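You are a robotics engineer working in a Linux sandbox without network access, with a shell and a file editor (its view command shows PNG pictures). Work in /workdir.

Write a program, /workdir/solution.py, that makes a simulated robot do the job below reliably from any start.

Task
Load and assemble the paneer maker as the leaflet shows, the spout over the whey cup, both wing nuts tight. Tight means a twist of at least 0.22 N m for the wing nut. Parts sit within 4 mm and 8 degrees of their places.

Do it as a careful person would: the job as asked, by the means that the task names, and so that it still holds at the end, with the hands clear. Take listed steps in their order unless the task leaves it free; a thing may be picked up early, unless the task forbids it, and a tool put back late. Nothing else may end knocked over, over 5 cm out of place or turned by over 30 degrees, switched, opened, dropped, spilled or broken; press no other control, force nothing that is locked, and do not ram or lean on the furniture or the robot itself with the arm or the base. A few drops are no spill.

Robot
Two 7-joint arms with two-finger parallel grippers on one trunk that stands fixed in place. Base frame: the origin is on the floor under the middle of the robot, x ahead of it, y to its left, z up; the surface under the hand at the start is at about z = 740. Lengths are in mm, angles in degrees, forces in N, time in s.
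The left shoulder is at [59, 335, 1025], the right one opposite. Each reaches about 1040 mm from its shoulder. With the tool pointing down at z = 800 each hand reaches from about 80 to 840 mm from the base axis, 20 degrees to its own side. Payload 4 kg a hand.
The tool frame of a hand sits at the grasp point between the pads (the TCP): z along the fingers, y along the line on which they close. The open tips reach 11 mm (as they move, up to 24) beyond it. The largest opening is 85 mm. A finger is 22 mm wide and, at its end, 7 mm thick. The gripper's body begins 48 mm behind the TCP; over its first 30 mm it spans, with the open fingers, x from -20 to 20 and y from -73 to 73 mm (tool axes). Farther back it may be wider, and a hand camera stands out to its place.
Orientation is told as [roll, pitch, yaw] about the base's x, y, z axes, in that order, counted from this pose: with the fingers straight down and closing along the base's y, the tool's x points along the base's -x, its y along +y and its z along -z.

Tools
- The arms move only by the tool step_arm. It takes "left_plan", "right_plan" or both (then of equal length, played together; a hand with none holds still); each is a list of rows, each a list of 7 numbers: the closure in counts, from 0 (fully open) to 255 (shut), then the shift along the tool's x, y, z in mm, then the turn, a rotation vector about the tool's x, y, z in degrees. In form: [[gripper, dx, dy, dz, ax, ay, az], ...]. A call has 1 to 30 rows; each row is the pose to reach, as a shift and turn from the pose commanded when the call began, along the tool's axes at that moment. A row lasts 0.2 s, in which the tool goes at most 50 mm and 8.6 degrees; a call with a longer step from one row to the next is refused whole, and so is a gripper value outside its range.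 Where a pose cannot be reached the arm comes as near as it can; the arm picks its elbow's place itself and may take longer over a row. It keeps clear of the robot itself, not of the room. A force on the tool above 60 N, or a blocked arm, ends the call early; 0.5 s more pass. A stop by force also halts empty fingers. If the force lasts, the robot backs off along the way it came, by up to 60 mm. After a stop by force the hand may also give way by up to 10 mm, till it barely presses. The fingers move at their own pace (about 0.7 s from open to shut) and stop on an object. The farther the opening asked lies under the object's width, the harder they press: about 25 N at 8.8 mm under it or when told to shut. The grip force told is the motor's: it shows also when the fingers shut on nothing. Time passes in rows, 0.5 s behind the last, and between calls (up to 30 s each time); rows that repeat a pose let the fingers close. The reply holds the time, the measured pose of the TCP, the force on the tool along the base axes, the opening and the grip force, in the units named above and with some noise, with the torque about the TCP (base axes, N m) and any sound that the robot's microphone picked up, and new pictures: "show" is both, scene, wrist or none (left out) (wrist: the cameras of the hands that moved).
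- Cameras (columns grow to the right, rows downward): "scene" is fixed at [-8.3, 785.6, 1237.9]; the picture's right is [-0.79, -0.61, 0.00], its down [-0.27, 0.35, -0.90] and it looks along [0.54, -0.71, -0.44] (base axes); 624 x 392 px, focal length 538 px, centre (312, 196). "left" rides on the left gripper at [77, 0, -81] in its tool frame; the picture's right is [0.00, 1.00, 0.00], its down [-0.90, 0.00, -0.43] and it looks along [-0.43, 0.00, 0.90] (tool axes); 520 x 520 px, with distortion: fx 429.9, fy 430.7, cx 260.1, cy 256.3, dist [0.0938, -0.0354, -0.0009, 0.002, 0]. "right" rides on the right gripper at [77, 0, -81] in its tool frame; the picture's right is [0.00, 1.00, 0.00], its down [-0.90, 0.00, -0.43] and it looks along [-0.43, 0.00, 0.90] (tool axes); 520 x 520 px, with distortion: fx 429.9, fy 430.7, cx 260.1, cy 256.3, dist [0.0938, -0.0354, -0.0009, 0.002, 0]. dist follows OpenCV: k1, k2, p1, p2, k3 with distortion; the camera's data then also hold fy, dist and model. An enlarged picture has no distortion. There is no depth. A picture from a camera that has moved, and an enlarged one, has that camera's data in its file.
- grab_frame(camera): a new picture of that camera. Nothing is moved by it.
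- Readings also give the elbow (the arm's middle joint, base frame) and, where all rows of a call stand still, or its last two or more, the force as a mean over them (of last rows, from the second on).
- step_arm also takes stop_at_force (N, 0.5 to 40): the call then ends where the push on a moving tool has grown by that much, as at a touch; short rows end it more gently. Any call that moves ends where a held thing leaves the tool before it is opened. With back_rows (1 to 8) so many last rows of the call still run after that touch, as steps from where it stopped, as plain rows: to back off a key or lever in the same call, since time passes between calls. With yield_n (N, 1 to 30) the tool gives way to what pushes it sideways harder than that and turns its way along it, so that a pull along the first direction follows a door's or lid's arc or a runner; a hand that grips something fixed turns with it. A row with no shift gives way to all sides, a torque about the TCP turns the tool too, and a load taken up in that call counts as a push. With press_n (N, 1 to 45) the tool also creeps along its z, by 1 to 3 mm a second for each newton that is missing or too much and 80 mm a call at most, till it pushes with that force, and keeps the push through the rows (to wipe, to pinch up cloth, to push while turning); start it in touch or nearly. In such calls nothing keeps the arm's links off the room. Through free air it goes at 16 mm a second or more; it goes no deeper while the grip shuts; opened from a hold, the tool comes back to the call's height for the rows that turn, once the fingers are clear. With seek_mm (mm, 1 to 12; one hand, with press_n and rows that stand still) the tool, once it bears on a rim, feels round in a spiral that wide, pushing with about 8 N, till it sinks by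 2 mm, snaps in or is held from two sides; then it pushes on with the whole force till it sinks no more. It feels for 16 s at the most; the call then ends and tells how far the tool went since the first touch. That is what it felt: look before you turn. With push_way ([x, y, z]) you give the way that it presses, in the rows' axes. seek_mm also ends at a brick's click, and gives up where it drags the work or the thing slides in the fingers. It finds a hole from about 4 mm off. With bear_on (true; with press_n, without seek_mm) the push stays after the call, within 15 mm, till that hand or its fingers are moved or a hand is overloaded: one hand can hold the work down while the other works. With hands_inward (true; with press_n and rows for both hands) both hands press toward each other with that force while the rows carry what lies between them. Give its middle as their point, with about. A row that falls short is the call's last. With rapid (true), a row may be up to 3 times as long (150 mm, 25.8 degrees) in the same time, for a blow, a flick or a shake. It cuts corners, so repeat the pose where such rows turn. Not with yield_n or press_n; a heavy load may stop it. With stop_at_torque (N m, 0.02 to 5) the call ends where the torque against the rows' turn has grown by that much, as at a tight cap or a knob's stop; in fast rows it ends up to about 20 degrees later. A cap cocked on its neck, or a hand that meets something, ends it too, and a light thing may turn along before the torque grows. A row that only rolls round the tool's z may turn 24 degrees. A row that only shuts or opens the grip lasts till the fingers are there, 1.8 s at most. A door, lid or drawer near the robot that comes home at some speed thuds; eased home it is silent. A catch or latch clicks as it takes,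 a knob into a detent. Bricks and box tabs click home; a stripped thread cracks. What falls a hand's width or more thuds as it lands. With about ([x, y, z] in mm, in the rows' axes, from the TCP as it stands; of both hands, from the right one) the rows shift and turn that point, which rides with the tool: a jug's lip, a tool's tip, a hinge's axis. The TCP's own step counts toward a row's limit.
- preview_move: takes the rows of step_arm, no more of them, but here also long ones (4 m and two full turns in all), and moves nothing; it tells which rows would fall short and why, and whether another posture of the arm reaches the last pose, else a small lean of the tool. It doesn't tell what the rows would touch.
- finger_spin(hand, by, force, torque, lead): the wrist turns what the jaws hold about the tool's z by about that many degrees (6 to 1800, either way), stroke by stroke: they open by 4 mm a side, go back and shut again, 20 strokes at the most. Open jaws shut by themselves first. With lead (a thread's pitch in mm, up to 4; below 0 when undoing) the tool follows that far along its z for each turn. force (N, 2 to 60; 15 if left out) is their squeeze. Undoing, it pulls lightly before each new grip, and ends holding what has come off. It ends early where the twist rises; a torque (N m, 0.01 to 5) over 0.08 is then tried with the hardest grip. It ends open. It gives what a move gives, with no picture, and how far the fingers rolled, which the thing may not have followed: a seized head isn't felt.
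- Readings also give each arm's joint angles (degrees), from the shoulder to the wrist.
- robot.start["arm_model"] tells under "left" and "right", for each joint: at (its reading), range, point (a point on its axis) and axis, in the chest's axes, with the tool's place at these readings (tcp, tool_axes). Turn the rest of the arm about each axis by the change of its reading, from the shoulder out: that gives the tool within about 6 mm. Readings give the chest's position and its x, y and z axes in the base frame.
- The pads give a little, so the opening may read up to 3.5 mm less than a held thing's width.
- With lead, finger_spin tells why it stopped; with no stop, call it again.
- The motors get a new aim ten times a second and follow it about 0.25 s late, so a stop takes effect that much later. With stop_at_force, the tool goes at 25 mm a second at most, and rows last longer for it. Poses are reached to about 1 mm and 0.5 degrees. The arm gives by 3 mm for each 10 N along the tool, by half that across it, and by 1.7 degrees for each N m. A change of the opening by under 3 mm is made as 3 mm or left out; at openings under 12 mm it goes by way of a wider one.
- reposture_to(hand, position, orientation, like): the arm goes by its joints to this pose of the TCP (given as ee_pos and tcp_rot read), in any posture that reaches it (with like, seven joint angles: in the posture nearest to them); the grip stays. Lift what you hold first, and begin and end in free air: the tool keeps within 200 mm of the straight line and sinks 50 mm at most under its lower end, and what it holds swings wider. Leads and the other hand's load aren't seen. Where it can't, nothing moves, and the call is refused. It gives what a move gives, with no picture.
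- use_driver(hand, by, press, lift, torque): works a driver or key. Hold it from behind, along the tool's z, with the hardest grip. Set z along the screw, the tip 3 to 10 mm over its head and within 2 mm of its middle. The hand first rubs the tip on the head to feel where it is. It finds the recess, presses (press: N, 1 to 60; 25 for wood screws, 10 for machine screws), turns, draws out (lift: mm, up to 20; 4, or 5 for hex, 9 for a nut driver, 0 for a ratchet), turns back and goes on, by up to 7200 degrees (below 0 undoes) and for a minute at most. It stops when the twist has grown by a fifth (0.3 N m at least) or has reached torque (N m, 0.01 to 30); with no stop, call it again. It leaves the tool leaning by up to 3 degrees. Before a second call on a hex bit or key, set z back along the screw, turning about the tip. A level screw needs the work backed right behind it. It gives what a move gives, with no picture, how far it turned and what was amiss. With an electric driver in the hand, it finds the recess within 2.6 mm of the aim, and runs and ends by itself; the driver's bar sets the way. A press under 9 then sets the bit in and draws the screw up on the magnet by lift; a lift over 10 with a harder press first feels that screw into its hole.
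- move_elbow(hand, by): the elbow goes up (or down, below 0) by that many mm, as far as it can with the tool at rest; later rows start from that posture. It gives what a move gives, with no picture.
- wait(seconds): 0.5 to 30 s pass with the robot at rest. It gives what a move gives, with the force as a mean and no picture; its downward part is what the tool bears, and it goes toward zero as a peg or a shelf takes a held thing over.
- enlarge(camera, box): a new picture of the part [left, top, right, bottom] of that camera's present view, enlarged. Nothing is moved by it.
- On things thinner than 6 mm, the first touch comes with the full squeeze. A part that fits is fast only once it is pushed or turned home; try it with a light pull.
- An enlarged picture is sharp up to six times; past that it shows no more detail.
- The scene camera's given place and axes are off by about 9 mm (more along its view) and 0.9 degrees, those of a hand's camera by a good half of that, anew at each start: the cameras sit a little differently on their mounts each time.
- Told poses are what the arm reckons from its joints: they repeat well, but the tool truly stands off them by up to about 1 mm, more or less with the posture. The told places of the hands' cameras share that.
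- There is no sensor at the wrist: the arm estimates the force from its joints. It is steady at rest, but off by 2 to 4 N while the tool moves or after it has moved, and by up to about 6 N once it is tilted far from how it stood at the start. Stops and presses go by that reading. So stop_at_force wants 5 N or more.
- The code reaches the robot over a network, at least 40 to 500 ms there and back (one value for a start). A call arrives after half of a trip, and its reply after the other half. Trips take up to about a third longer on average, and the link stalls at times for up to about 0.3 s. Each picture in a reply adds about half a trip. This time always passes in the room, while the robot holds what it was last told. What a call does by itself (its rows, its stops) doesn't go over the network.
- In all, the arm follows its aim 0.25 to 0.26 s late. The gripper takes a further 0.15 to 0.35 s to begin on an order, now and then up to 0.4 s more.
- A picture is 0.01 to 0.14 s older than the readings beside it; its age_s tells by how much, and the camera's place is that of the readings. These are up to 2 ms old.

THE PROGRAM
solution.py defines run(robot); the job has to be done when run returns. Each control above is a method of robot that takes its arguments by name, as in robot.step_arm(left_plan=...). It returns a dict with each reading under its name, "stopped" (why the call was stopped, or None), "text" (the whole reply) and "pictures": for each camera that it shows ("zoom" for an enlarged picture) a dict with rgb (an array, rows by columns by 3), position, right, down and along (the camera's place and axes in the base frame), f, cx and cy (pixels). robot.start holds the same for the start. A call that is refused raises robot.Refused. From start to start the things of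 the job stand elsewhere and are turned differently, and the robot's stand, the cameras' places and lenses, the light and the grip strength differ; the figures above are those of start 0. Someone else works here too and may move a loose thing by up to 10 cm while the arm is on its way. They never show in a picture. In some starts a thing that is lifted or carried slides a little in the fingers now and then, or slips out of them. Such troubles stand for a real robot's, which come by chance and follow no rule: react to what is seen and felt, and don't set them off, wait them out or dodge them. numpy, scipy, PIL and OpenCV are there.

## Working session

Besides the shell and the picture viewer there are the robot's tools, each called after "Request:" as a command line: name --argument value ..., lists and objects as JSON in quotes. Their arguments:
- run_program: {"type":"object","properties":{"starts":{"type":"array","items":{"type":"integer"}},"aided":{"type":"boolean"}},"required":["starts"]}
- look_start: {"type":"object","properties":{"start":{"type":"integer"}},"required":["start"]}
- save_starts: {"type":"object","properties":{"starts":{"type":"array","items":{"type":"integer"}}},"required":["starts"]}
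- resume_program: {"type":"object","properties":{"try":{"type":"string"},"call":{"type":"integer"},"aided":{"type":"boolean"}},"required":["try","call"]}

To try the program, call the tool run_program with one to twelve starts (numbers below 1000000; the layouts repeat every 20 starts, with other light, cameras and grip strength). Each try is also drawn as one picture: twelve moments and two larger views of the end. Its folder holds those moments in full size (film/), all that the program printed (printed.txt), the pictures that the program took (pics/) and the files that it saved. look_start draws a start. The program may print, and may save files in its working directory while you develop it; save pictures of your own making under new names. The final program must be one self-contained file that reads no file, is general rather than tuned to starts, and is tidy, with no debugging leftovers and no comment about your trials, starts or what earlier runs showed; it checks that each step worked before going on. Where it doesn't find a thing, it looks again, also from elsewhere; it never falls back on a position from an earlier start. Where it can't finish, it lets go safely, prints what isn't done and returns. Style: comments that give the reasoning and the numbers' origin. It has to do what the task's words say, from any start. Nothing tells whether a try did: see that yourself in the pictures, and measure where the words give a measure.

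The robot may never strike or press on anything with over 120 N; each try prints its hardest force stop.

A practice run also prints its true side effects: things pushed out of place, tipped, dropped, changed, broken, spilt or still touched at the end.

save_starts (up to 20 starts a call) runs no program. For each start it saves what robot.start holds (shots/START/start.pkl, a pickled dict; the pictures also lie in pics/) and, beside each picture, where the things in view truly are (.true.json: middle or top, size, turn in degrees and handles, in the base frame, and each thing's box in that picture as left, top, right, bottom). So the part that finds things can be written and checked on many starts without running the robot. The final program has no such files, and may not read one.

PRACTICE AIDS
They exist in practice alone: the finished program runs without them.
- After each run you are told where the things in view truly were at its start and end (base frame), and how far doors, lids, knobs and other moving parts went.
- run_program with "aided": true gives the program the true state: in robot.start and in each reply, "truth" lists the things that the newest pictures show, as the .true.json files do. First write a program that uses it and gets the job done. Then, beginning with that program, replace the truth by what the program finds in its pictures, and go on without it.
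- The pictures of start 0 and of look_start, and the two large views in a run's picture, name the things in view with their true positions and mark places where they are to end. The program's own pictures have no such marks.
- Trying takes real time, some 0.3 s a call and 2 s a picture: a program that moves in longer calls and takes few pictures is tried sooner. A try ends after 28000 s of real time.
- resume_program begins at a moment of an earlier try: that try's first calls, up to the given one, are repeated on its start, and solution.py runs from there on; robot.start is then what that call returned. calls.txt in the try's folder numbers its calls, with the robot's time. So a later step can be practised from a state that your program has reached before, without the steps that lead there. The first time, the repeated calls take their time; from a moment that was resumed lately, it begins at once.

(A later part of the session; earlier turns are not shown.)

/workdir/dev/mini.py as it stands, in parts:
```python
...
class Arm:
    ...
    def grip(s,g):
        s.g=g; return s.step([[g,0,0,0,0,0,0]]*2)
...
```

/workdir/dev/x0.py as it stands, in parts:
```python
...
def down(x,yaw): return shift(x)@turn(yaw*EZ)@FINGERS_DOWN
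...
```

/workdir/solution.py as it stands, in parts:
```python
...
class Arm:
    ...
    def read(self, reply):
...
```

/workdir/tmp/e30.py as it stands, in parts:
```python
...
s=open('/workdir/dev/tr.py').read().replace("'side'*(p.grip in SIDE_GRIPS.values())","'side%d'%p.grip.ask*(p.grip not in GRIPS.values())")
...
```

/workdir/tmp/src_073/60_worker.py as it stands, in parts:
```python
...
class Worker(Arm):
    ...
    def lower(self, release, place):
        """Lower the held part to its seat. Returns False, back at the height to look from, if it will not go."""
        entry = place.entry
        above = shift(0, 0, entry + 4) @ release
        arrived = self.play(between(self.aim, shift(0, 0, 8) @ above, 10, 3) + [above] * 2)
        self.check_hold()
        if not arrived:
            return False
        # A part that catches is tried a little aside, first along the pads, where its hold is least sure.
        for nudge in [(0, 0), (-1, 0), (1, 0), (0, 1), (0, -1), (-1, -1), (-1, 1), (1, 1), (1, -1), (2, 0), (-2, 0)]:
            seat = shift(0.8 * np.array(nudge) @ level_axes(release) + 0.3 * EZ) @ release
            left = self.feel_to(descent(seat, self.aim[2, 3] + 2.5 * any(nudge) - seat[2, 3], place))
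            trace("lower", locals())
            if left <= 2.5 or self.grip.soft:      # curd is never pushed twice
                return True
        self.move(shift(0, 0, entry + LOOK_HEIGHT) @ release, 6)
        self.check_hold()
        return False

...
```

View /workdir/tmp/m.png

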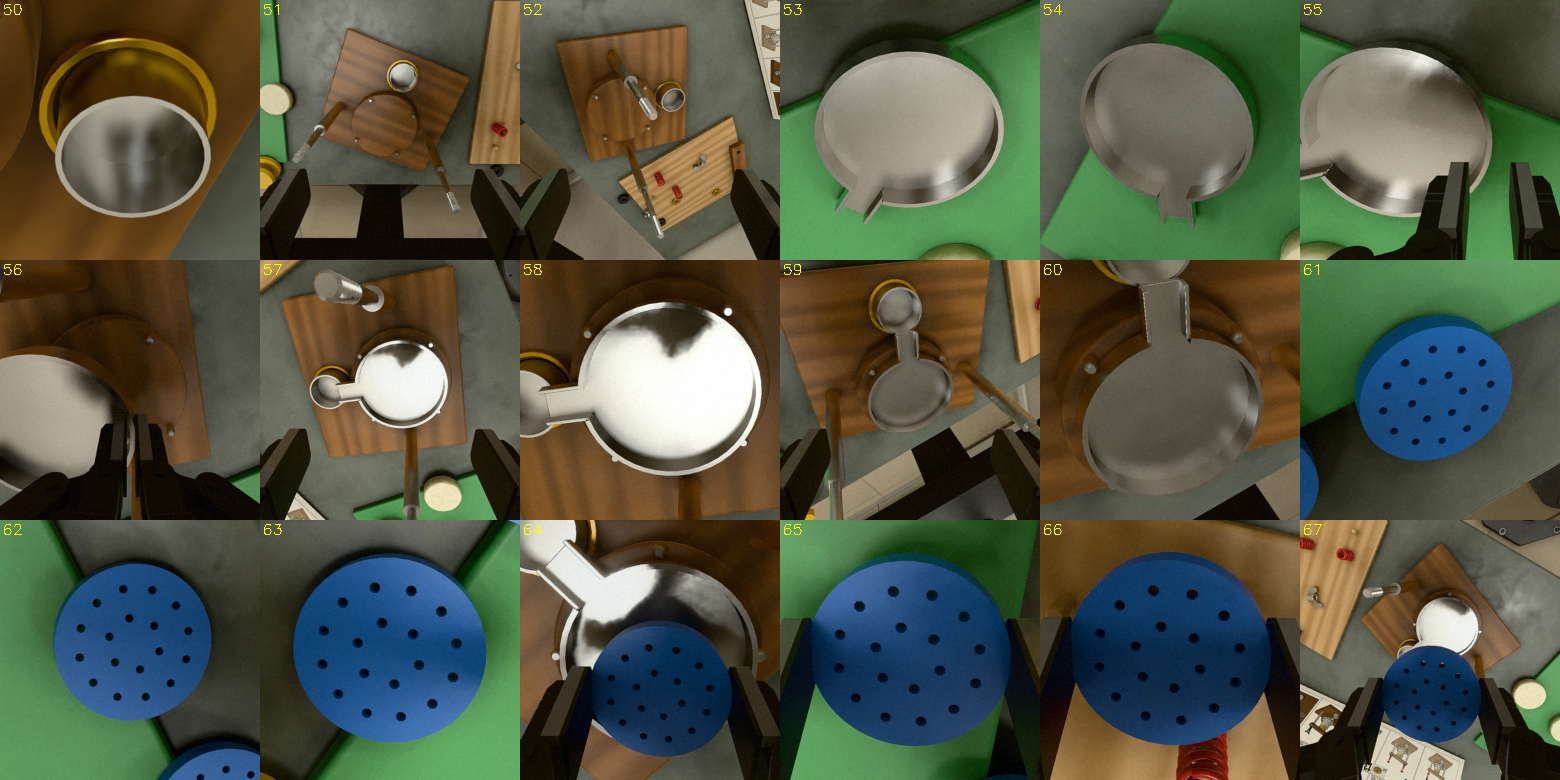

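```bash
cd /workdir && cat src/00_head.py src/65_nuts.py src/07_parts.py
```

```text
"""Load and assemble the paneer maker in the leaflet's order, and tighten its wing nuts.

Each thing is modelled as a few tubes and prisms, and is found by fitting the model's edges to pictures from the
hands' cameras. These are first calibrated on the leaflet's print. Then, part by part, one arm looks at the part
from two sides, takes it, measures it and its place in one picture, lowers it by feel, and looks whether it sits.
A part that has been moved, has slipped or sits badly is sought and taken again. Last, the jaws turn each wing nut
as a fork would, till the twist tells that it is tight.
"""
import collections
import contextlib
import copy
import functools
import itertools

import cv2
import numpy as np
from scipy.optimize import least_squares
from scipy.spatial.transform import Rotation

# ---------------------------------------------------------------- poses
# Poses are 4 x 4 matrices; lengths are in mm and angles in degrees.

EX, EY, EZ = np.eye(3)


class Setback(Exception):
    """A step did not work out; the caller looks again and has another go."""


class Lost(Setback):
    """A part has gone from where it was last known to be."""

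    def __init__(self, why, part):
        super().__init__(why)
        self.part = part


def trace(what, values):
    pass


def unit(v):
    v = np.asarray(v, float)
    return v / np.maximum(np.linalg.norm(v, axis=-1, keepdims=True), 1e-9)


def length(v):
    return float(np.linalg.norm(v))


def angle_between(a, b):
    return float(np.degrees(np.arccos(np.clip(unit(a) @ unit(b), -1, 1))))


def shift(*xyz):
    pose = np.eye(4)
    pose[:3, 3] = np.ravel(xyz)
    return pose


def turn(vector):
    """The pose that turns by a rotation vector."""
    pose = np.eye(4)
    pose[:3, :3] = cv2.Rodrigues(np.radians(np.asarray(vector, float)))[0]
    return pose


def shift_and_turn(six):
    return shift(six[:3]) @ turn(six[3:])


def turn_vector(pose):
    return Rotation.from_matrix(pose[..., :3, :3]).as_rotvec(degrees=True)


def inverse(pose):
    return np.linalg.inv(pose)


def carry(pose, points):
    """Points of a pose's own frame, told in the outer frame."""
    return np.asarray(points, float) @ pose[:3, :3].T + pose[:3, 3]


def swing(a, b):
    """The shortest rotation vector that takes direction a to direction b."""
    return unit(np.cross(a, b)) * angle_between(a, b)


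def turned_about(point, vector):
    return shift(point) @ turn(vector) @ shift(-np.asarray(point, float))


def heading(v):
    return float(np.degrees(np.arctan2(v[1], v[0])))


def level(degrees):
    """The level unit vectors with these headings."""
    a = np.radians(degrees)
    return np.stack([np.cos(a), np.sin(a), np.zeros_like(a)], -1)


def tilt_of(pose):
    return angle_between(pose[:3, 2], EZ)


FINGERS_DOWN = np.diag([-1.0, 1.0, -1.0, 1.0])



# ---------------------------------------------------------------- screwing down a wing nut
# A rigid grip would drag the light base about. So the jaws stay loosely round the hub, as a fork,
# and the pads' edges push the wings.

FORK, CLEAR_OF_WINGS = 22, 50     # openings; the hub is 15.4 mm wide and the wings span 39.6 mm
STROKE = 180 + 38                 # half a turn, and the play before the pads' edges meet the wings
BRISK = 12                        # degrees a row; any faster and the whole arm swings to help the wrist
NUT_SEAT = 195.0                  # the top of the washer
# The task asks for 0.22 N m. The twist reads 0.1 N m off, anew after each move, so it has to read well over that
# twice. The wings also pry at the jaws, with about 25 N for each N m, and that has to agree.
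TIGHT_TWIST, TIGHT_SQUEEZE = 0.4, 8.0


def fork_pose(worker, nut):
    """Where the strokes begin: as upright as the arm's reach allows, and with the last joint's range evenly shared."""
    leans = leaning((0, 1), *[(tilt, 12) for tilt in range(4, 25, 4)])
    poses = shift(nut.middle) @ np.array([lean @ spin for lean in leans for spin in ALL_ROUND])
    poses = poses @ FINGERS_DOWN @ shift(0, 0, -tip_reach(FORK))
    passes = [poses @ shift(0, 0, -20)] + [poses @ turn(angle * EZ) for angle in spaced(0, STROKE, 25)]
    pose = easiest(worker, poses, passes, lambda pose: (180 - tilt_of(pose)) / 2.5, np.inf)[1]
    if pose is None:
        raise Setback("the wing nut is out of reach")
    return pose


def follow_nut(worker, nut):
    """The nut as it sits now. It can only have turned and sunk, unless the base has been moved."""
    view = worker.look([nut], 14)
    for turns in (range(0, 180, 10), [0]):
        nut = best_of(fit(Thing(NUT, nut.pose @ turn(angle * EZ)), [view], [], 2, (0.5, 0.5, 2, 0.1, 0.1, 10))
                      for angle in turns)
    trace("nut", locals())
    if nut.score < SEEN:
        raise Setback("the wing nut is not between the fingers")
    return nut


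def rolled(start, pose):
    """How far the tool has rolled since the start, from -30 to 330 degrees."""
    return (heading((inverse(start) @ pose)[:, 0]) + 30) % 360 - 30


def turn_gently(worker, angle, idle):
    """Turn the fork, and stop if the nut comes tight. idle: what the twist reads without load.
    A stop comes late and a tight nut turns the base along, so after any resistance the steps are small."""
    start, wary, signs = worker.aim, 0, 0
    for _ in range(80):
        rest = angle - rolled(start, worker.aim)
        if rest < (-25 if wary else 2):
            break
        twist = (worker.roll(1.5, 1.5) if wary else worker.roll(min(rest, 28), 4, stop_at_torque=0.4)) - idle
        wary = 8 if worker.stopped or worker.squeeze > 1.7 else max(wary - 1, 0)
        signs += twist > TIGHT_TWIST and worker.squeeze > TIGHT_SQUEEZE
        if signs == 2:
            return True
    return False


def screw_down(worker, nut):
    """Turn a nut on its post till it is tight on the washer. Returns it as it then sits."""
    home = fork_pose(worker, nut)
    worker.set_opening(CLEAR_OF_WINGS)
    worker.travel(home @ shift(0, 0, -20))
    home = shift(-nut.middle) @ home
    idle, tight, resisted = [], False, False
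    for _ in range(24):      # it has 8 mm to go, at 1.25 mm a turn
        nut = follow_nut(worker, nut)
        gap = nut.pose[2, 3] - TABLE - NUT_SEAT
        if tight:
            break
        if worker.feel_to(between(worker.aim, shift(nut.middle) @ home, 4)) > 2.5:
            break
        start = (heading((inverse(worker.aim) @ nut.pose)[:, 0]) + 20) % 180 - 20
        idle.append(worker.roll(start, BRISK))
        worker.set_opening(FORK)
        if gap < 2.5 or resisted:
            tight = turn_gently(worker, STROKE - start, np.mean(idle))
        else:
            worker.roll(STROKE - start, BRISK, stop_at_torque=0.55)
            resisted = bool(worker.stopped)
        worker.set_opening(CLEAR_OF_WINGS)
        idle.append(worker.roll(-rolled(home, worker.aim), BRISK))
    worker.move(worker.aim @ shift(0, 0, -20), 8)
    if not tight or gap > 3.5:
        raise Setback("the wing nut has not come tight on its washer")
    return nut


# ---------------------------------------------------------------- the paneer maker
# Sizes as measured on the parts. Each has its origin in the middle of its underside, z up.

TABLE, BOARD_THICKNESS = 740.0, 10.0
BOARD_FROM_EDGE = 55.0      # the boards lie about so far behind the table's front edge
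SLAB_TOP, PEDESTAL_TOP, SHOULDER_TOP, POST_TOP = 20.0, 50.0, 138.0, 212.0
PEDESTAL_AT, RING_AT = np.array([0.0, 25.0]), np.array([0.0, -58.0])
POSTS_AT = np.array([[80.0, 25.0], [-80.0, 25.0]])
PINS_AT = 49.8 * level([45, 135, 225, 315])[:, :2]      # round the dish
DISH_FLOOR, THREAD = 3.5, 27.0      # the floor's thickness, and the length of a post's thread
HUB_RADIUS = 7.7
WING = np.array([(7.3, 3), (14, 3.8), (19.8, 11.5), (19.3, 17.6), (17.2, 19.7), (12.6, 19.4), (7.3, 11)])


def leaning(*rings):
    """Orientations of a round part: for each (tilt, count), so many directions of that tilt."""
    return [turn(tilt * way) for tilt, count in rings for way in level(np.arange(count) * 360 / count)]


def headed(headings, firsts=(np.eye(4),)):
    return [turn(a * EZ) @ first for first in firsts for a in headings]


ALL_ROUND = np.array(headed(np.arange(0, 360, 7.5)))
EITHER_WAY = np.array(headed((0, 180)))
ONE_WAY = np.array(headed((0,)))


class Kind(Shape):
    """A kind of thing. rests: the orientations in which it is laid out, flat or propped on a board's edge.
    spills: those that it can have after a fall. twins: the turns after which it looks the same."""

    def __init__(self, name, count, colour, solids, rests, spills=(), twins=ALL_ROUND, either_end_up=False):
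        super().__init__(*solids, outline_only=colour == "red")
        self.name, self.count, self.colour, self.rests, self.spills = name, count, colour, rests, list(spills)
        self.twins, self.either_end_up = twins, either_end_up


BASE = Kind("base", 1, "wood",
            [box((-105, 105), (-95, 95), (0, SLAB_TOP)),
             Tube(53.8, SLAB_TOP, PEDESTAL_TOP, bevel=0.6, at=PEDESTAL_AT),
             Tube(25.5, SLAB_TOP, SLAB_TOP + 6, bore=22.6, at=RING_AT),
             *[Tube(2.6, PEDESTAL_TOP, PEDESTAL_TOP + 8.5, at=PEDESTAL_AT + at) for at in PINS_AT],
             *[Tube(7, SLAB_TOP, SHOULDER_TOP, at=at) for at in POSTS_AT],
             *[Tube(4, SHOULDER_TOP, POST_TOP, bevel=1, at=at) for at in POSTS_AT]],
            headed(range(0, 360, 5)))
CURD_BOARD = Kind("curd board", 1, "green", [box((-140, 140), (-125, 125), (0, BOARD_THICKNESS))],
                  headed(range(-24, 25, 3)))
SPRING_BOARD = Kind("spring board", 1, "wood",
                    [*CURD_BOARD.solids, *[Tube(3.3, BOARD_THICKNESS, 22, at=(-100, y)) for y in (30, 85)]],
                    CURD_BOARD.rests)
CUP = Kind("whey cup", 1, "steel", [Tube(20.5, 0.5, 24.5, bore=18.9), Tube(20, 0, 2)],
           leaning((0, 1), (18, 8)), leaning((40, 12), (90, 24), (180, 1)))
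DISH = Kind("drip dish", 1, "steel",
            [Tube(46, 0, 15.5, bore=43.4), Tube(43.4, 0, DISH_FLOOR), box((-8, 8), (-68, -45), (0, DISH_FLOOR)),
             box((-9.8, -8), (-68, -45), (0, 11)), box((8, 9.8), (-68, -45), (0, 11))],
            headed(range(0, 360, 12), leaning((0, 1), (12, 4))), headed(range(0, 360, 12), leaning((24, 6))), ONE_WAY)
DISC = Kind("drain disc", 2, "blue", [Tube(26.8, 0, 8)],
            leaning((0, 1), (18, 8)), leaning((40, 12), (65, 16)), either_end_up=True)
CAKE = Kind("cake of curd", 2, "white", [Tube(25.7, 0, 15.5)],
            DISC.rests, leaning((40, 12), (65, 16), (90, 13)), either_end_up=True)
HOOP = Kind("cheese hoop", 1, "white", [Tube(31, 0, 62, bore=27.9, bore_bevel=0.9)],
            leaning((0, 1), (10, 6), (20, 12)), leaning((75, 24), (90, 25)), either_end_up=True)
FOLLOWER = Kind("follower", 1, "yellow", [Tube(26.8, 0, 8, bevel=0.6), Tube(13, 8, 26), Tube(24.8, 26, 36, bevel=0.6)],
                HOOP.rests, leaning((40, 12), (90, 24), (180, 1)))
BAR = Kind("press bar", 1, "wood",
           [box((-100, 100), (-16, 16), (0, 14)), *[Tube(4.95, 0, 14, at=(x, 0)) for x, _ in POSTS_AT]],
           headed(range(0, 180, 4)), headed(range(0, 360, 4), [turn(8 * EY), turn(20 * EY), turn(90 * EX)]),
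           EITHER_WAY, either_end_up=True)
SEAT = Kind("spring seat", 2, "black", [Tube(13, 0, 8, bore=4.6, bore_bevel=0.8)],
            leaning((0, 1), (25, 8), (42, 12), (60, 16)), leaning((90, 9)), either_end_up=True)
SPRING = Kind("press spring", 2, "red", [Tube(8.3, 0, 30, bevel=1.3)],
              leaning((0, 1), (25, 6), (65, 12), (90, 15)), either_end_up=True)
WASHER = Kind("thick washer", 2, "brass", [Tube(11.5, 0, 5, bore=4.6, bore_bevel=0.5)],
              SEAT.rests, SEAT.spills, either_end_up=True)
NUT = Kind("wing nut", 2, "steel",
           [Tube(HUB_RADIUS, 0, 11.5, bore=4.2, bore_bevel=0.8),
            *[Prism(WING, -1.8, 1.8, side @ turn(90 * EX)) for side in EITHER_WAY]],
           headed(range(0, 180, 12)) + headed(range(0, 360, 12), [turn(90 * EX)]),
           headed(range(0, 180, 15), leaning((25, 6), (180, 1)))
           + headed(range(0, 360, 15), [tilt @ turn(90 * EX) for tilt in leaning((25, 6))] + [turn(45 * EX)]),
           EITHER_WAY)
LAID_OUT = {CURD_BOARD: [DISH, HOOP, FOLLOWER, DISC, CAKE], SPRING_BOARD: [BAR, CUP, SPRING, SEAT, WASHER, NUT]}
PARTS = LAID_OUT[CURD_BOARD] + LAID_OUT[SPRING_BOARD]

RING = Shape(Tube(25.5, 0, 6, bore=22.6))
PINS = Shape(*[Tube(2.6, 0, 8.5, at=at) for at in PINS_AT])
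SPOUT = Shape(*DISH.solids[2:])
POST_TIP = Shape(Tube(4, -THREAD, 0, bevel=1))
LEAFLET = Shape(box((-222, 222), (0, 312), (-3, 0)))
WALL = Shape(box((-1500, 1500), (-500, 0), (0, 2500)))
TABLE_TOP = Thing(Shape(box((0, 1500), (-1500, 1500), (-50, 0))), shift(0, 0, TABLE))
```

```bash
cd /workdir && python - <<'E'
p='src/60_worker.py';s=open(p).read()
old="""            if left <= 2.5 or self.grip.soft:      # curd is never pushed twice
                return True
"""
new="""            # Curd is never pushed twice, and a part that is only put aside may lie as it comes down.
            if left <= 2.5 or self.grip.soft or not place.on_base:
                return True
"""
assert s.count(old)==1;open(p,'w').write(s.replace(old,new))
E
./final.sh; diff solution.py tmp/solution_073.py; cp solution.py tmp/solution_074.py; rm -rf tmp/src_074; cp -r src tmp/src_074; ls runs | sed 's/.*start//' | sort -n | uniq | awk '$1>=460' | tr '\n' ' '; df -h /workdir | tail -1
```

```text
  2351  15571 123766 solution.py
0
1871,1872c1871
<             # Curd is never pushed twice, and a part that is only put aside may lie as it comes down.
<             if left <= 2.5 or self.grip.soft or not place.on_base:
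---
>             if left <= 2.5 or self.grip.soft:      # curd is never pushed twice
463 478 /dev/vda        252G  7.1G   75G   9% /
```

Request:
run_program --starts '[480,481,482,483,484,485,486,487,488,489,490,493]'

```text
start 480: the program ran to its end; ended at 1882 s after 1034 calls; force stops 0; side effects: none; picture: runs/074_start480/film.png
truly, at the start (base frame, mm): paneer maker base middle [468.0, 32.0, 846.0], turned 169.0 degrees; drip dish middle [606.0, 411.0, 759.0], turned -40.0 degrees; whey cup middle [344.0, -166.0, 762.0], turned 71.0 degrees; drain disc middle [378.0, 370.0, 754.0], turned 103.0 degrees; cake of curd middle [474.0, 343.0, 758.0], turned -72.0 degrees; drain disc middle [474.0, 450.0, 754.0], turned -84.0 degrees; cake of curd middle [369.0, 217.0, 758.0], turned 9.0 degrees; cheese hoop middle [561.0, 238.0, 781.0], turned 23.0 degrees; follower middle [451.0, 232.0, 768.0], turned 13.0 degrees; press bar middle [580.0, -236.0, 757.0], turned -76.0 degrees; spring seat middle [319.0, -354.0, 750.0], turned 89.0 degrees; press spring middle [399.0, -175.0, 765.0], turned 130.0 degrees; thick washer middle [477.0, -172.0, 752.0], turned 149.0 degrees; spring seat middle [464.0, -231.0, 754.0], turned -19.0 degrees; press spring middle [512.0, -289.0, 765.0], turned 164.0 degrees; thick washer middle [510.0, -348.0, 752.0], turned -173.0 degrees
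truly, at the end (base frame, mm): paneer maker base middle [468.0, 32.0, 846.0], turned 169.0 degrees; drip dish middle [465.0, 18.0, 798.0], turned 169.0 degrees; whey cup middle [478.0, 90.0, 774.0], turned -45.0 degrees; drain disc middle [462.0, 7.0, 798.0], turned 25.0 degrees; cake of curd middle [464.0, 8.0, 810.0], turned -134.0 degrees; cake of curd middle [463.0, 7.0, 834.0], turned -10.0 degrees; cheese hoop middle [463.0, 8.0, 825.0], turned -4.0 degrees; follower middle [463.0, 8.0, 860.0], turned -11.0 degrees; press bar middle [463.0, 8.0, 886.0], turned -10.0 degrees; spring seat middle [542.0, -8.0, 897.0], turned 36.0 degrees; press spring middle [385.0, 21.0, 916.0], turned 104.0 degrees; thick washer middle [385.0, 21.0, 933.0], turned 93.0 degrees; spring seat middle [384.0, 22.0, 897.0], turned 26.0 degrees; press spring middle [543.0, -7.0, 916.0], turned 146.0 degrees; thick washer middle [542.0, -7.0, 933.0], turned -140.0 degrees; wing nut middle [385.0, 22.0, 946.0], turned -175.0 degrees
Trying again: the press spring is not in the fingers.
Trying again: the jaws closed to 12 mm, which is not the thick washer.
Trying again: the thick washer is not where it seemed to be.
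Trying again: the thick washer is not where it seemed to be.
Trying again: the thick washer is not where it seemed to be.
Trying again: the thick washer is no longer where it was.
Trying again: the thick washer is not where it seemed to be.
Trying again: the thick washer is not where it seemed to be.
Trying again: the thick washer is not where it seemed to be.
Trying again: the wing nut is not in the fingers.
The paneer maker is loaded and assembled, and both wing nuts are tight.

start 481: the program ran to its end; ended at 1862 s after 922 calls; force stops 0; side effects: none; picture: runs/074_start481/film.png
truly, at the start (base frame, mm): paneer maker base middle [418.0, 61.0, 846.0], turned 1.0 degrees; drip dish middle [595.0, 480.0, 756.0], turned 167.0 degrees; whey cup middle [314.0, -235.0, 759.0], turned 173.0 degrees; drain disc middle [322.0, 485.0, 751.0], turned -46.0 degrees; cake of curd middle [421.0, 456.0, 758.0], turned -154.0 degrees; drain disc middle [365.0, 356.0, 754.0], turned -95.0 degrees; cake of curd middle [326.0, 270.0, 758.0], turned 175.0 degrees; cheese hoop middle [593.0, 268.0, 781.0], turned 122.0 degrees; follower middle [437.0, 268.0, 768.0], turned 151.0 degrees; press bar middle [562.0, -210.0, 757.0], turned -90.0 degrees; spring seat middle [405.0, -129.0, 754.0], turned -76.0 degrees; press spring middle [630.0, -166.0, 748.0], turned 104.0 degrees; thick washer middle [502.0, -177.0, 752.0], turned 11.0 degrees; spring seat middle [437.0, -292.0, 754.0], turned -35.0 degrees; press spring middle [338.0, -163.0, 765.0], turned 47.0 degrees; thick washer middle [377.0, -261.0, 752.0], turned -70.0 degrees
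truly, at the end (base frame, mm): paneer maker base middle [418.0, 60.0, 846.0], turned 1.0 degrees; drip dish middle [417.0, 74.0, 798.0], turned 0.0 degrees; whey cup middle [418.0, 3.0, 774.0], turned 101.0 degrees; cake of curd middle [418.0, 85.0, 810.0], turned 125.0 degrees; drain disc middle [418.0, 85.0, 798.0], turned 132.0 degrees; cake of curd middle [419.0, 85.0, 834.0], turned 155.0 degrees; cheese hoop middle [418.0, 85.0, 825.0], turned 91.0 degrees; follower middle [419.0, 85.0, 860.0], turned 123.0 degrees; press bar middle [417.0, 85.0, 886.0], turned 1.0 degrees; press spring middle [338.0, 85.0, 916.0], turned 38.0 degrees; spring seat middle [337.0, 85.0, 897.0], turned -68.0 degrees; thick washer middle [338.0, 84.0, 933.0], turned -110.0 degrees; wing nut middle [338.0, 84.0, 946.0], turned -163.0 degrees; curd board middle [464.0, 349.0, 745.0], turned -95.0 degrees; spring board middle [467.0, -210.0, 751.0], turned -90.0 degrees
Trying again: the wing nut is not where it seemed to be.
Trying again: the wing nut is not in the fingers.
The paneer maker is loaded and assembled, and both wing nuts are tight.

start 482: the program ran to its end; ended at 1759 s after 889 calls; force stops 0; side effects: none; picture: runs/074_start482/film.png
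truly, at the start (base frame, mm): paneer maker base middle [491.0, -82.0, 846.0], turned 2.0 degrees; drip dish middle [622.0, 322.0, 758.0], turned -65.0 degrees; whey cup middle [507.0, -430.0, 762.0], turned -90.0 degrees; drain disc middle [397.0, 340.0, 754.0], turned -130.0 degrees; cake of curd middle [500.0, 229.0, 758.0], turned -174.0 degrees; drain disc middle [427.0, 207.0, 754.0], turned 77.0 degrees; cake of curd middle [675.0, 137.0, 754.0], turned -8.0 degrees; cheese hoop middle [587.0, 125.0, 781.0], turned -4.0 degrees; follower middle [489.0, 124.0, 768.0], turned 151.0 degrees; press bar middle [612.0, -360.0, 757.0], turned -90.0 degrees; spring seat middle [392.0, -453.0, 754.0], turned 161.0 degrees; press spring middle [449.0, -445.0, 765.0], turned -125.0 degrees; thick washer middle [394.0, -311.0, 752.0], turned 164.0 degrees; spring seat middle [437.0, -320.0, 754.0], turned -90.0 degrees; press spring middle [524.0, -368.0, 765.0], turned -169.0 degrees; thick washer middle [542.0, -330.0, 752.0], turned -90.0 degrees
truly, at the end (base frame, mm): paneer maker base middle [491.0, -82.0, 846.0], turned 2.0 degrees; drip dish middle [491.0, -67.0, 798.0], turned 2.0 degrees; whey cup middle [492.0, -140.0, 774.0], turned 11.0 degrees; cake of curd middle [491.0, -57.0, 810.0], turned 140.0 degrees; drain disc middle [491.0, -56.0, 798.0], turned 40.0 degrees; cake of curd middle [491.0, -57.0, 834.0], turned 107.0 degrees; cheese hoop middle [491.0, -56.0, 825.0], turned -24.0 degrees; follower middle [491.0, -56.0, 860.0], turned 131.0 degrees; press bar middle [490.0, -57.0, 886.0], turned 1.0 degrees; spring seat middle [410.0, -59.0, 897.0], turned -156.0 degrees; press spring middle [410.0, -59.0, 916.0], turned -76.0 degrees; thick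 washer middle [411.0, -59.0, 933.0], turned -164.0 degrees; spring seat middle [570.0, -55.0, 897.0], turned -62.0 degrees; wing nut middle [410.0, -59.0, 946.0], turned 101.0 degrees; wing nut middle [570.0, -55.0, 946.0], turned 161.0 degrees; spring board middle [517.0, -360.0, 751.0], turned -90.0 degrees
Trying again: the cake of curd is not in the fingers.
Trying again: the cake of curd is not where it seemed to be.
Trying again: the cake of curd is not where it seemed to be.
Trying again: the cake of curd is not where it seemed to be.
The paneer maker is loaded and assembled, and both wing nuts are tight.

start 483: the program ran to its end; ended at 1713 s after 834 calls; force stops 0; side effects: none; picture: runs/074_start483/film.png
truly, at the start (base frame, mm): paneer maker base middle [562.0, -78.0, 846.0], turned -75.0 degrees; drip dish middle [698.0, 312.0, 758.0], turned -9.0 degrees; whey cup middle [553.0, -334.0, 762.0], turned 123.0 degrees; drain disc middle [479.0, 109.0, 753.0], turned -138.0 degrees; cake of curd middle [556.0, 335.0, 758.0], turned 175.0 degrees; drain disc middle [486.0, 202.0, 754.0], turned -45.0 degrees; cake of curd middle [462.0, 337.0, 754.0], turned -29.0 degrees; cheese hoop middle [731.0, 141.0, 781.0], turned -9.0 degrees; follower middle [567.0, 129.0, 768.0], turned 90.0 degrees; press bar middle [712.0, -360.0, 757.0], turned -90.0 degrees; spring seat middle [555.0, -276.0, 754.0], turned 162.0 degrees; press spring middle [468.0, -374.0, 755.0], turned 5.0 degrees; thick washer middle [631.0, -305.0, 752.0], turned 29.0 degrees; spring seat middle [762.0, -412.0, 751.0], turned 150.0 degrees; press spring middle [460.0, -440.0, 755.0], turned 101.0 degrees; thick washer middle [658.0, -379.0, 752.0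], turned 159.0 degrees
truly, at the end (base frame, mm): paneer maker base middle [562.0, -77.0, 846.0], turned -75.0 degrees; drip dish middle [576.0, -74.0, 798.0], turned -75.0 degrees; whey cup middle [505.0, -92.0, 774.0], turned 115.0 degrees; drain disc middle [587.0, -71.0, 822.0], turned 140.0 degrees; cake of curd middle [587.0, -71.0, 810.0], turned -132.0 degrees; drain disc middle [588.0, -71.0, 798.0], turned -45.0 degrees; cake of curd middle [587.0, -71.0, 834.0], turned -140.0 degrees; cheese hoop middle [588.0, -71.0, 825.0], turned -33.0 degrees; follower middle [588.0, -71.0, 860.0], turned 73.0 degrees; press bar middle [586.0, -72.0, 886.0], turned 105.0 degrees; spring seat middle [607.0, -148.0, 897.0], turned 172.0 degrees; press spring middle [567.0, 6.0, 916.0], turned 101.0 degrees; thick washer middle [607.0, -149.0, 933.0], turned 38.0 degrees; spring seat middle [567.0, 6.0, 897.0], turned -111.0 degrees; press spring middle [606.0, -148.0, 916.0], turned 129.0 degrees; thick washer middle [567.0, 6.0, 933.0], turned -167.0 degrees
The paneer maker is loaded and assembled, and both wing nuts are tight.

start 484: the program ran to its end; ended at 1783 s after 875 calls; force stops 0; side effects: none; picture: runs/074_start484/film.png
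truly, at the start (base frame, mm): paneer maker base middle [645.0, 73.0, 846.0], turned -1.0 degrees; drip dish middle [815.0, 496.0, 758.0], turned -8.0 degrees; whey cup middle [638.0, -278.0, 762.0], turned -171.0 degrees; drain disc middle [773.0, 246.0, 751.0], turned -45.0 degrees; cake of curd middle [669.0, 465.0, 758.0], turned -90.0 degrees; drain disc middle [557.0, 375.0, 754.0], turned -94.0 degrees; cake of curd middle [533.0, 247.0, 754.0], turned 24.0 degrees; cheese hoop middle [756.0, 379.0, 781.0], turned -113.0 degrees; follower middle [591.0, 486.0, 768.0], turned -142.0 degrees; press bar middle [798.0, -241.0, 757.0], turned 86.0 degrees; spring seat middle [724.0, -266.0, 754.0], turned -55.0 degrees; press spring middle [567.0, -125.0, 765.0], turned -90.0 degrees; thick washer middle [567.0, -248.0, 752.0], turned -132.0 degrees; spring seat middle [701.0, -173.0, 754.0], turned 167.0 degrees; press spring middle [539.0, -162.0, 765.0], turned 102.0 degrees; thick washer middle [701.0, -120.0, 752.0], turned 91.0 degrees
truly, at the end (base frame, mm): paneer maker base middle [645.0, 73.0, 846.0], turned -1.0 degrees; drip dish middle [646.0, 88.0, 798.0], turned -1.0 degrees; whey cup middle [644.0, 15.0, 774.0], turned -108.0 degrees; drain disc middle [646.0, 99.0, 822.0], turned -21.0 degrees; cake of curd middle [647.0, 98.0, 810.0], turned -166.0 degrees; drain disc middle [647.0, 99.0, 798.0], turned -161.0 degrees; cake of curd middle [647.0, 98.0, 834.0], turned 32.0 degrees; cheese hoop middle [646.0, 99.0, 825.0], turned -149.0 degrees; follower middle [645.0, 99.0, 860.0], turned 168.0 degrees; press bar middle [646.0, 98.0, 886.0], turned -1.0 degrees; spring seat middle [565.0, 100.0, 897.0], turned -77.0 degrees; press spring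 middle [566.0, 99.0, 916.0], turned 165.0 degrees; thick washer middle [565.0, 100.0, 933.0], turned 162.0 degrees; spring seat middle [725.0, 96.0, 897.0], turned 149.0 degrees; press spring middle [725.0, 96.0, 916.0], turned 169.0 degrees; thick washer middle [726.0, 97.0, 933.0], turned 83.0 degrees
The paneer maker is loaded and assembled, and both wing nuts are tight.

start 485: the program ran to its end; ended at 1928 s after 987 calls; force stops 0; side effects: none; picture: runs/074_start485/film.png
truly, at the start (base frame, mm): paneer maker base middle [525.0, -13.0, 846.0], turned -82.0 degrees; drip dish middle [663.0, 349.0, 757.0], turned -84.0 degrees; whey cup middle [489.0, -401.0, 762.0], turned 140.0 degrees; drain disc middle [674.0, 247.0, 750.0], turned 151.0 degrees; cake of curd middle [420.0, 389.0, 758.0], turned -33.0 degrees; drain disc middle [545.0, 413.0, 750.0], turned 128.0 degrees; cake of curd middle [497.0, 268.0, 758.0], turned -90.0 degrees; cheese hoop middle [592.0, 184.0, 781.0], turned 93.0 degrees; follower middle [360.0, 169.0, 764.0], turned 79.0 degrees; press bar middle [612.0, -254.0, 757.0], turned -76.0 degrees; spring seat middle [662.0, -384.0, 751.0], turned -138.0 degrees; press spring middle [457.0, -350.0, 765.0], turned -4.0 degrees; thick washer middle [474.0, -242.0, 752.0], turned 111.0 degrees; spring seat middle [577.0, -399.0, 754.0], turned -38.0 degrees; press spring middle [544.0, -290.0, 765.0], turned 141.0 degrees; thick washer middle [517.0, -226.0, 752.0], turned -13.0 degrees
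truly, at the end (base frame, mm): paneer maker base middle [525.0, -13.0, 846.0], turned -82.0 degrees; drip dish middle [539.0, -11.0, 798.0], turned -81.0 degrees; whey cup middle [468.0, -21.0, 774.0], turned -180.0 degrees; drain disc middle [551.0, -9.0, 822.0], turned 109.0 degrees; cake of curd middle [551.0, -9.0, 834.0], turned -89.0 degrees; drain disc middle [551.0, -9.0, 798.0], turned 45.0 degrees; cake of curd middle [551.0, -10.0, 810.0], turned -36.0 degrees; cheese hoop middle [551.0, -9.0, 825.0], turned 73.0 degrees; follower middle [551.0, -10.0, 860.0], turned 27.0 degrees; press bar middle [550.0, -9.0, 886.0], turned 98.0 degrees; spring seat middle [539.0, 70.0, 897.0], turned -64.0 degrees; press spring middle [561.0, -88.0, 916.0], turned 20.0 degrees; thick washer middle [539.0, 70.0, 933.0], turned 137.0 degrees; spring seat middle [562.0, -89.0, 897.0], turned -9.0 degrees; press spring middle [539.0, 70.0, 916.0], turned -143.0 degrees; thick washer middle [561.0, -88.0, 933.0], turned -1.0 degrees
Trying again: the spring seat is not where it seemed to be.
Trying again: the spring seat is not where it seemed to be.
Trying again: the spring seat is not where it seemed to be.
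Trying again: the spring seat is not where it seemed to be.
Trying again: the spring seat is not where it seemed to be.
Trying again: the wing nut is not in the fingers.
The paneer maker is loaded and assembled, and both wing nuts are tight.

start 486: the program ran to its end; ended at 1850 s after 935 calls; force stops 0; side effects: none; picture: runs/074_start486/film.png
truly, at the start (base frame, mm): paneer maker base middle [693.0, -137.0, 846.0], turned 16.0 degrees; drip dish middle [740.0, 309.0, 758.0], turned -171.0 degrees; whey cup middle [697.0, -496.0, 762.0], turned -88.0 degrees; drain disc middle [824.0, 165.0, 750.0], turned -165.0 degrees; cake of curd middle [637.0, 311.0, 755.0], turned 80.0 degrees; drain disc middle [563.0, 165.0, 754.0], turned -85.0 degrees; cake of curd middle [669.0, 63.0, 758.0], turned -3.0 degrees; cheese hoop middle [812.0, 58.0, 777.0], turned -109.0 degrees; follower middle [516.0, 64.0, 764.0], turned 164.0 degrees; press bar middle [790.0, -470.0, 757.0], turned 89.0 degrees; spring seat middle [724.0, -351.0, 754.0], turned 82.0 degrees; press spring middle [651.0, -449.0, 765.0], turned 64.0 degrees; thick washer middle [657.0, -362.0, 752.0], turned -178.0 degrees; spring seat middle [714.0, -411.0, 754.0], turned 12.0 degrees; press spring middle [508.0, -434.0, 748.0], turned -82.0 degrees; thick washer middle [576.0, -334.0, 752.0], turned -4.0 degrees
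truly, at the end (base frame, mm): paneer maker base middle [693.0, -137.0, 846.0], turned 16.0 degrees; drip dish middle [687.0, -124.0, 798.0], turned 17.0 degrees; whey cup middle [708.0, -192.0, 774.0], turned -102.0 degrees; drain disc middle [685.0, -113.0, 822.0], turned 173.0 degrees; cake of curd middle [685.0, -113.0, 834.0], turned -15.0 degrees; drain disc middle [684.0, -113.0, 798.0], turned -64.0 degrees; cake of curd middle [684.0, -114.0, 810.0], turned 74.0 degrees; cheese hoop middle [685.0, -113.0, 825.0], turned -161.0 degrees; follower middle [685.0, -113.0, 860.0], turned -53.0 degrees; press bar middle [685.0, -113.0, 886.0], turned -163.0 degrees; spring seat middle [762.0, -90.0, 897.0], turned 83.0 degrees; press spring middle [609.0, -135.0, 916.0], turned 89.0 degrees; thick washer middle [762.0, -90.0, 933.0], turned -112.0 degrees; spring seat middle [608.0, -136.0, 897.0], turned 38.0 degrees; press spring middle [762.0, -90.0, 916.0], turned 108.0 degrees; thick washer middle [609.0, -135.0, 933.0], turned 70.0 degrees
Trying again: the drain disc is no longer where it was.
Trying again: the drain disc is not where it seemed to be.
The paneer maker is loaded and assembled, and both wing nuts are tight.

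start 487: the program ran to its end; ended at 1686 s after 846 calls; force stops 0; side effects: none; picture: runs/074_start487/film.png
truly, at the start (base frame, mm): paneer maker base middle [654.0, 107.0, 846.0], turned 89.0 degrees; drip dish middle [604.0, 503.0, 758.0], turned 16.0 degrees; whey cup middle [642.0, -259.0, 762.0], turned 5.0 degrees; drain disc middle [476.0, 493.0, 751.0], turned 14.0 degrees; cake of curd middle [478.0, 393.0, 755.0], turned -108.0 degrees; drain disc middle [497.0, 265.0, 754.0], turned 135.0 degrees; cake of curd middle [611.0, 395.0, 758.0], turned -88.0 degrees; cheese hoop middle [744.0, 329.0, 781.0], turned -36.0 degrees; follower middle [613.0, 285.0, 768.0], turned 90.0 degrees; press bar middle [730.0, -163.0, 757.0], turned -71.0 degrees; spring seat middle [487.0, -121.0, 754.0], turned 40.0 degrees; press spring middle [488.0, -282.0, 765.0], turned 120.0 degrees; thick washer middle [760.0, -296.0, 751.0], turned 44.0 degrees; spring seat middle [650.0, -195.0, 754.0], turned -153.0 degrees; press spring middle [609.0, -190.0, 765.0], turned -97.0 degrees; thick washer middle [462.0, -208.0, 742.0], turned -9.0 degrees
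truly, at the end (base frame, mm): paneer maker base middle [654.0, 107.0, 846.0], turned 89.0 degrees; drip dish middle [640.0, 107.0, 798.0], turned 91.0 degrees; whey cup middle [712.0, 106.0, 774.0], turned -46.0 degrees; cake of curd middle [629.0, 108.0, 834.0], turned -168.0 degrees; drain disc middle [629.0, 108.0, 798.0], turned 162.0 degrees; cake of curd middle [629.0, 107.0, 810.0], turned -69.0 degrees; cheese hoop middle [628.0, 108.0, 825.0], turned -73.0 degrees; follower middle [628.0, 108.0, 860.0], turned 61.0 degrees; press bar middle [629.0, 107.0, 886.0], turned 89.0 degrees; spring seat middle [630.0, 187.0, 897.0], turned 73.0 degrees; press spring middle [630.0, 187.0, 916.0], turned -127.0 degrees; thick washer middle [628.0, 27.0, 933.0], turned -89.0 degrees; spring seat middle [628.0, 27.0, 897.0], turned 98.0 degrees; press spring middle [628.0, 28.0, 916.0], turned 148.0 degrees; thick washer middle [630.0, 187.0, 933.0], turned -26.0 degrees; wing nut middle [627.0, 27.0, 946.0], turned 167.0 degrees
The paneer maker is loaded and assembled, and both wing nuts are tight.

start 488: the program ran to its end; ended at 1685 s after 879 calls; force stops 0; side effects: none; picture: runs/074_start488/film.png
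truly, at the start (base frame, mm): paneer maker base middle [427.0, -3.0, 846.0], turned -11.0 degrees; drip dish middle [609.0, 386.0, 758.0], turned -92.0 degrees; whey cup middle [457.0, -330.0, 762.0], turned -90.0 degrees; drain disc middle [334.0, 264.0, 754.0], turned -177.0 degrees; cake of curd middle [373.0, 458.0, 758.0], turned 83.0 degrees; drain disc middle [336.0, 350.0, 753.0], turned -141.0 degrees; cake of curd middle [580.0, 297.0, 758.0], turned 89.0 degrees; cheese hoop middle [456.0, 457.0, 781.0], turned -16.0 degrees; follower middle [411.0, 217.0, 768.0], turned 50.0 degrees; press bar middle [519.0, -355.0, 757.0], turned -92.0 degrees; spring seat middle [454.0, -187.0, 754.0], turned -1.0 degrees; press spring middle [331.0, -183.0, 765.0], turned 159.0 degrees; thick washer middle [598.0, -186.0, 752.0], turned 116.0 degrees; spring seat middle [520.0, -180.0, 754.0], turned -150.0 degrees; press spring middle [623.0, -312.0, 748.0], turned -95.0 degrees; thick washer middle [394.0, -208.0, 752.0], turned -24.0 degrees
truly, at the end (base frame, mm): paneer maker base middle [427.0, -2.0, 846.0], turned -11.0 degrees; drip dish middle [430.0, 12.0, 798.0], turned -10.0 degrees; whey cup middle [416.0, -59.0, 774.0], turned -17.0 degrees; cake of curd middle [433.0, 23.0, 810.0], turned 23.0 degrees; cheese hoop middle [432.0, 23.0, 825.0], turned -78.0 degrees; follower middle [432.0, 23.0, 860.0], turned 24.0 degrees; press bar middle [433.0, 22.0, 886.0], turned -12.0 degrees; spring seat middle [511.0, 7.0, 897.0], turned 12.0 degrees; press spring middle [511.0, 6.0, 916.0], turned 95.0 degrees; thick washer middle [354.0, 38.0, 933.0], turned 158.0 degrees; spring seat middle [354.0, 38.0, 897.0], turned -122.0 degrees; press spring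 middle [355.0, 38.0, 916.0], turned 105.0 degrees; thick washer middle [511.0, 7.0, 933.0], turned 47.0 degrees; wing nut middle [354.0, 38.0, 946.0], turned -166.0 degrees; wing nut middle [511.0, 6.0, 946.0], turned 172.0 degrees; spring board middle [467.0, -260.0, 751.0], turned -90.0 degrees
The paneer maker is loaded and assembled, and both wing nuts are tight.

start 489: the program ran to its end; ended at 1721 s after 866 calls; force stops 0; side effects: none; picture: runs/074_start489/film.png
truly, at the start (base frame, mm): paneer maker base middle [526.0, -88.0, 846.0], turned -177.0 degrees; drip dish middle [666.0, 347.0, 757.0], turned -150.0 degrees; whey cup middle [499.0, -389.0, 762.0], turned -177.0 degrees; drain disc middle [518.0, 105.0, 754.0], turned 139.0 degrees; cake of curd middle [497.0, 300.0, 758.0], turned -90.0 degrees; drain disc middle [417.0, 218.0, 754.0], turned -90.0 degrees; cake of curd middle [567.0, 226.0, 758.0], turned 79.0 degrees; cheese hoop middle [632.0, 118.0, 781.0], turned -118.0 degrees; follower middle [401.0, 105.0, 768.0], turned 170.0 degrees; press bar middle [614.0, -360.0, 757.0], turned -90.0 degrees; spring seat middle [475.0, -323.0, 754.0], turned -147.0 degrees; press spring middle [523.0, -267.0, 765.0], turned 116.0 degrees; thick washer middle [380.0, -341.0, 752.0], turned -180.0 degrees; spring seat middle [566.0, -372.0, 754.0], turned 10.0 degrees; press spring middle [366.0, -419.0, 755.0], turned 121.0 degrees; thick washer middle [520.0, -328.0, 752.0], turned -13.0 degrees
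truly, at the end (base frame, mm): paneer maker base middle [526.0, -88.0, 846.0], turned -177.0 degrees; drip dish middle [527.0, -102.0, 798.0], turned -177.0 degrees; whey cup middle [523.0, -30.0, 774.0], turned -118.0 degrees; drain disc middle [527.0, -114.0, 822.0], turned 117.0 degrees; cake of curd middle [528.0, -114.0, 834.0], turned -125.0 degrees; drain disc middle [528.0, -113.0, 798.0], turned -128.0 degrees; cake of curd middle [527.0, -114.0, 810.0], turned -28.0 degrees; cheese hoop middle [529.0, -114.0, 825.0], turned -138.0 degrees; follower middle [529.0, -115.0, 860.0], turned -180.0 degrees; press bar middle [528.0, -113.0, 886.0], turned 4.0 degrees; spring seat middle [448.0, -117.0, 897.0], turned -121.0 degrees; press spring middle [607.0, -109.0, 916.0], turned 139.0 degrees; thick washer middle [608.0, -108.0, 933.0], turned -84.0 degrees; spring seat middle [608.0, -108.0, 897.0], turned 42.0 degrees; press spring middle [448.0, -117.0, 916.0], turned 163.0 degrees; thick washer middle [448.0, -117.0, 933.0], turned 2.0 degrees
The paneer maker is loaded and assembled, and both wing nuts are tight.

start 490: the program ran to its end; ended at 1692 s after 881 calls; force stops 0; side effects: none; picture: runs/074_start490/film.png
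truly, at the start (base frame, mm): paneer maker base middle [595.0, -44.0, 846.0], turned -18.0 degrees; drip dish middle [737.0, 305.0, 758.0], turned -96.0 degrees; whey cup middle [607.0, -380.0, 762.0], turned -90.0 degrees; drain disc middle [484.0, 398.0, 750.0], turned 135.0 degrees; cake of curd middle [615.0, 412.0, 755.0], turned 48.0 degrees; drain disc middle [491.0, 307.0, 754.0], turned 157.0 degrees; cake of curd middle [598.0, 277.0, 758.0], turned -102.0 degrees; cheese hoop middle [731.0, 192.0, 781.0], turned -178.0 degrees; follower middle [517.0, 228.0, 768.0], turned -101.0 degrees; press bar middle [712.0, -310.0, 757.0], turned -90.0 degrees; spring seat middle [761.0, -262.0, 752.0], turned -179.0 degrees; press spring middle [544.0, -223.0, 765.0], turned 55.0 degrees; thick washer middle [458.0, -279.0, 742.0], turned 172.0 degrees; spring seat middle [562.0, -318.0, 754.0], turned -160.0 degrees; press spring middle [644.0, -314.0, 765.0], turned -80.0 degrees; thick washer middle [655.0, -241.0, 752.0], turned 13.0 degrees
truly, at the end (base frame, mm): paneer maker base middle [595.0, -44.0, 846.0], turned -18.0 degrees; drip dish middle [598.0, -31.0, 798.0], turned -19.0 degrees; whey cup middle [576.0, -100.0, 774.0], turned -34.0 degrees; drain disc middle [602.0, -20.0, 822.0], turned 144.0 degrees; cake of curd middle [602.0, -21.0, 810.0], turned -59.0 degrees; drain disc middle [601.0, -20.0, 798.0], turned -136.0 degrees; cake of curd middle [602.0, -21.0, 834.0], turned -147.0 degrees; cheese hoop middle [602.0, -20.0, 825.0], turned 146.0 degrees; follower middle [601.0, -20.0, 860.0], turned -136.0 degrees; press bar middle [603.0, -20.0, 886.0], turned 162.0 degrees; spring seat middle [527.0, 5.0, 897.0], turned -87.0 degrees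; press spring middle [527.0, 4.0, 916.0], turned 77.0 degrees; thick washer middle [527.0, 5.0, 933.0], turned -171.0 degrees; spring seat middle [678.0, -46.0, 897.0], turned 84.0 degrees; press spring middle [678.0, -45.0, 916.0], turned -60.0 degrees; thick washer middle [678.0, -45.0, 933.0], turned -114.0 degrees
Trying again: the press bar is no longer where it was.
The paneer maker is loaded and assembled, and both wing nuts are tight.

start 493: the program ran to its end; ended at 1574 s after 829 calls; force stops 0; side effects: none; picture: runs/074_start493/film.png
truly, at the start (base frame, mm): paneer maker base middle [541.0, -29.0, 846.0], turned 69.0 degrees; drip dish middle [597.0, 368.0, 758.0], turned -59.0 degrees; whey cup middle [557.0, -380.0, 762.0], turned -90.0 degrees; drain disc middle [435.0, 366.0, 752.0], turned -2.0 degrees; cake of curd middle [577.0, 255.0, 758.0], turned -91.0 degrees; drain disc middle [430.0, 292.0, 752.0], turned -168.0 degrees; cake of curd middle [556.0, 164.0, 758.0], turned 153.0 degrees; cheese hoop middle [664.0, 209.0, 781.0], turned -161.0 degrees; follower middle [415.0, 209.0, 764.0], turned 110.0 degrees; press bar middle [686.0, -360.0, 757.0], turned 85.0 degrees; spring seat middle [409.0, -243.0, 744.0], turned -100.0 degrees; press spring middle [505.0, -222.0, 765.0], turned -144.0 degrees; thick washer middle [508.0, -339.0, 752.0], turned 125.0 degrees; spring seat middle [444.0, -384.0, 754.0], turned -21.0 degrees; press spring middle [523.0, -293.0, 765.0], turned -44.0 degrees; thick washer middle [611.0, -395.0, 752.0], turned -40.0 degrees
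truly, at the end (base frame, mm): paneer maker base middle [541.0, -29.0, 846.0], turned 69.0 degrees; drip dish middle [529.0, -24.0, 798.0], turned 70.0 degrees; whey cup middle [595.0, -49.0, 774.0], turned -63.0 degrees; drain disc middle [519.0, -21.0, 822.0], turned -112.0 degrees; cake of curd middle [519.0, -21.0, 810.0], turned -67.0 degrees; drain disc middle [519.0, -22.0, 798.0], turned -113.0 degrees; cake of curd middle [519.0, -20.0, 834.0], turned 116.0 degrees; cheese hoop middle [519.0, -21.0, 825.0], turned 152.0 degrees; follower middle [519.0, -20.0, 860.0], turned 152.0 degrees; press bar middle [518.0, -20.0, 886.0], turned 69.0 degrees; spring seat middle [490.0, -95.0, 897.0], turned -65.0 degrees; press spring middle [489.0, -95.0, 916.0], turned -128.0 degrees; thick washer middle [546.0, 55.0, 933.0], turned 167.0 degrees; spring seat middle [547.0, 55.0, 897.0], turned 24.0 degrees; press spring middle [546.0, 55.0, 916.0], turned -15.0 degrees; thick washer middle [489.0, -94.0, 933.0], turned 0.0 degrees
The paneer maker is loaded and assembled, and both wing nuts are tight.
```

```bash
cd /workdir && cmp solution.py tmp/solution_074.py && cmp solution.py runs/074_start480/solution.py && echo same; ls runs/074_start480/film; python -c "
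import cv2;print(cv2.imread('runs/074_start480/film.png').shape)"; ls tmp/*.py | head -60
```

```text
same
00_0s.png
01_46s.png
02_121s.png
03_208s.png
04_299s.png
05_417s.png
06_655s.png
07_898s.png
08_1132s.png
09_1331s.png
10_1638s.png
11_1882s.png
(1000, 1280, 3)
tmp/a.py
tmp/b.py
tmp/b438.py
tmp/bias.py
tmp/c.py
tmp/cals.py
tmp/ck.py
tmp/d.py
tmp/d1.py
tmp/d2.py
tmp/d3.py
tmp/d4.py
tmp/d5.py
tmp/d6.py
tmp/dd.py
tmp/e.py
tmp/e1.py
tmp/e2.py
tmp/e3.py
tmp/e30.py
tmp/e31.py
tmp/e32.py
tmp/e4.py
tmp/e5.py
tmp/ed.py
tmp/expo.py
tmp/expo2.py
tmp/fe.py
tmp/fixt.py
tmp/fixt2.py
tmp/fixt3.py
tmp/fixt4.py
tmp/fk.py
tmp/fl.py
tmp/fx.py
tmp/k.py
tmp/mc.py
tmp/mont.py
tmp/offs.py
tmp/p.py
tmp/pa.py
tmp/plan_off.py
tmp/pp.py
tmp/probe.py
tmp/q1.py
tmp/q2.py
tmp/q3.py
tmp/q4.py
tmp/q5.py
tmp/q6.py
tmp/q7.py
tmp/r1.py
tmp/reg.py
tmp/rg.py
tmp/row.py
tmp/s432.py
tmp/s432b.py
tmp/sl2.py
tmp/slips.py
tmp/solution_043.py
```

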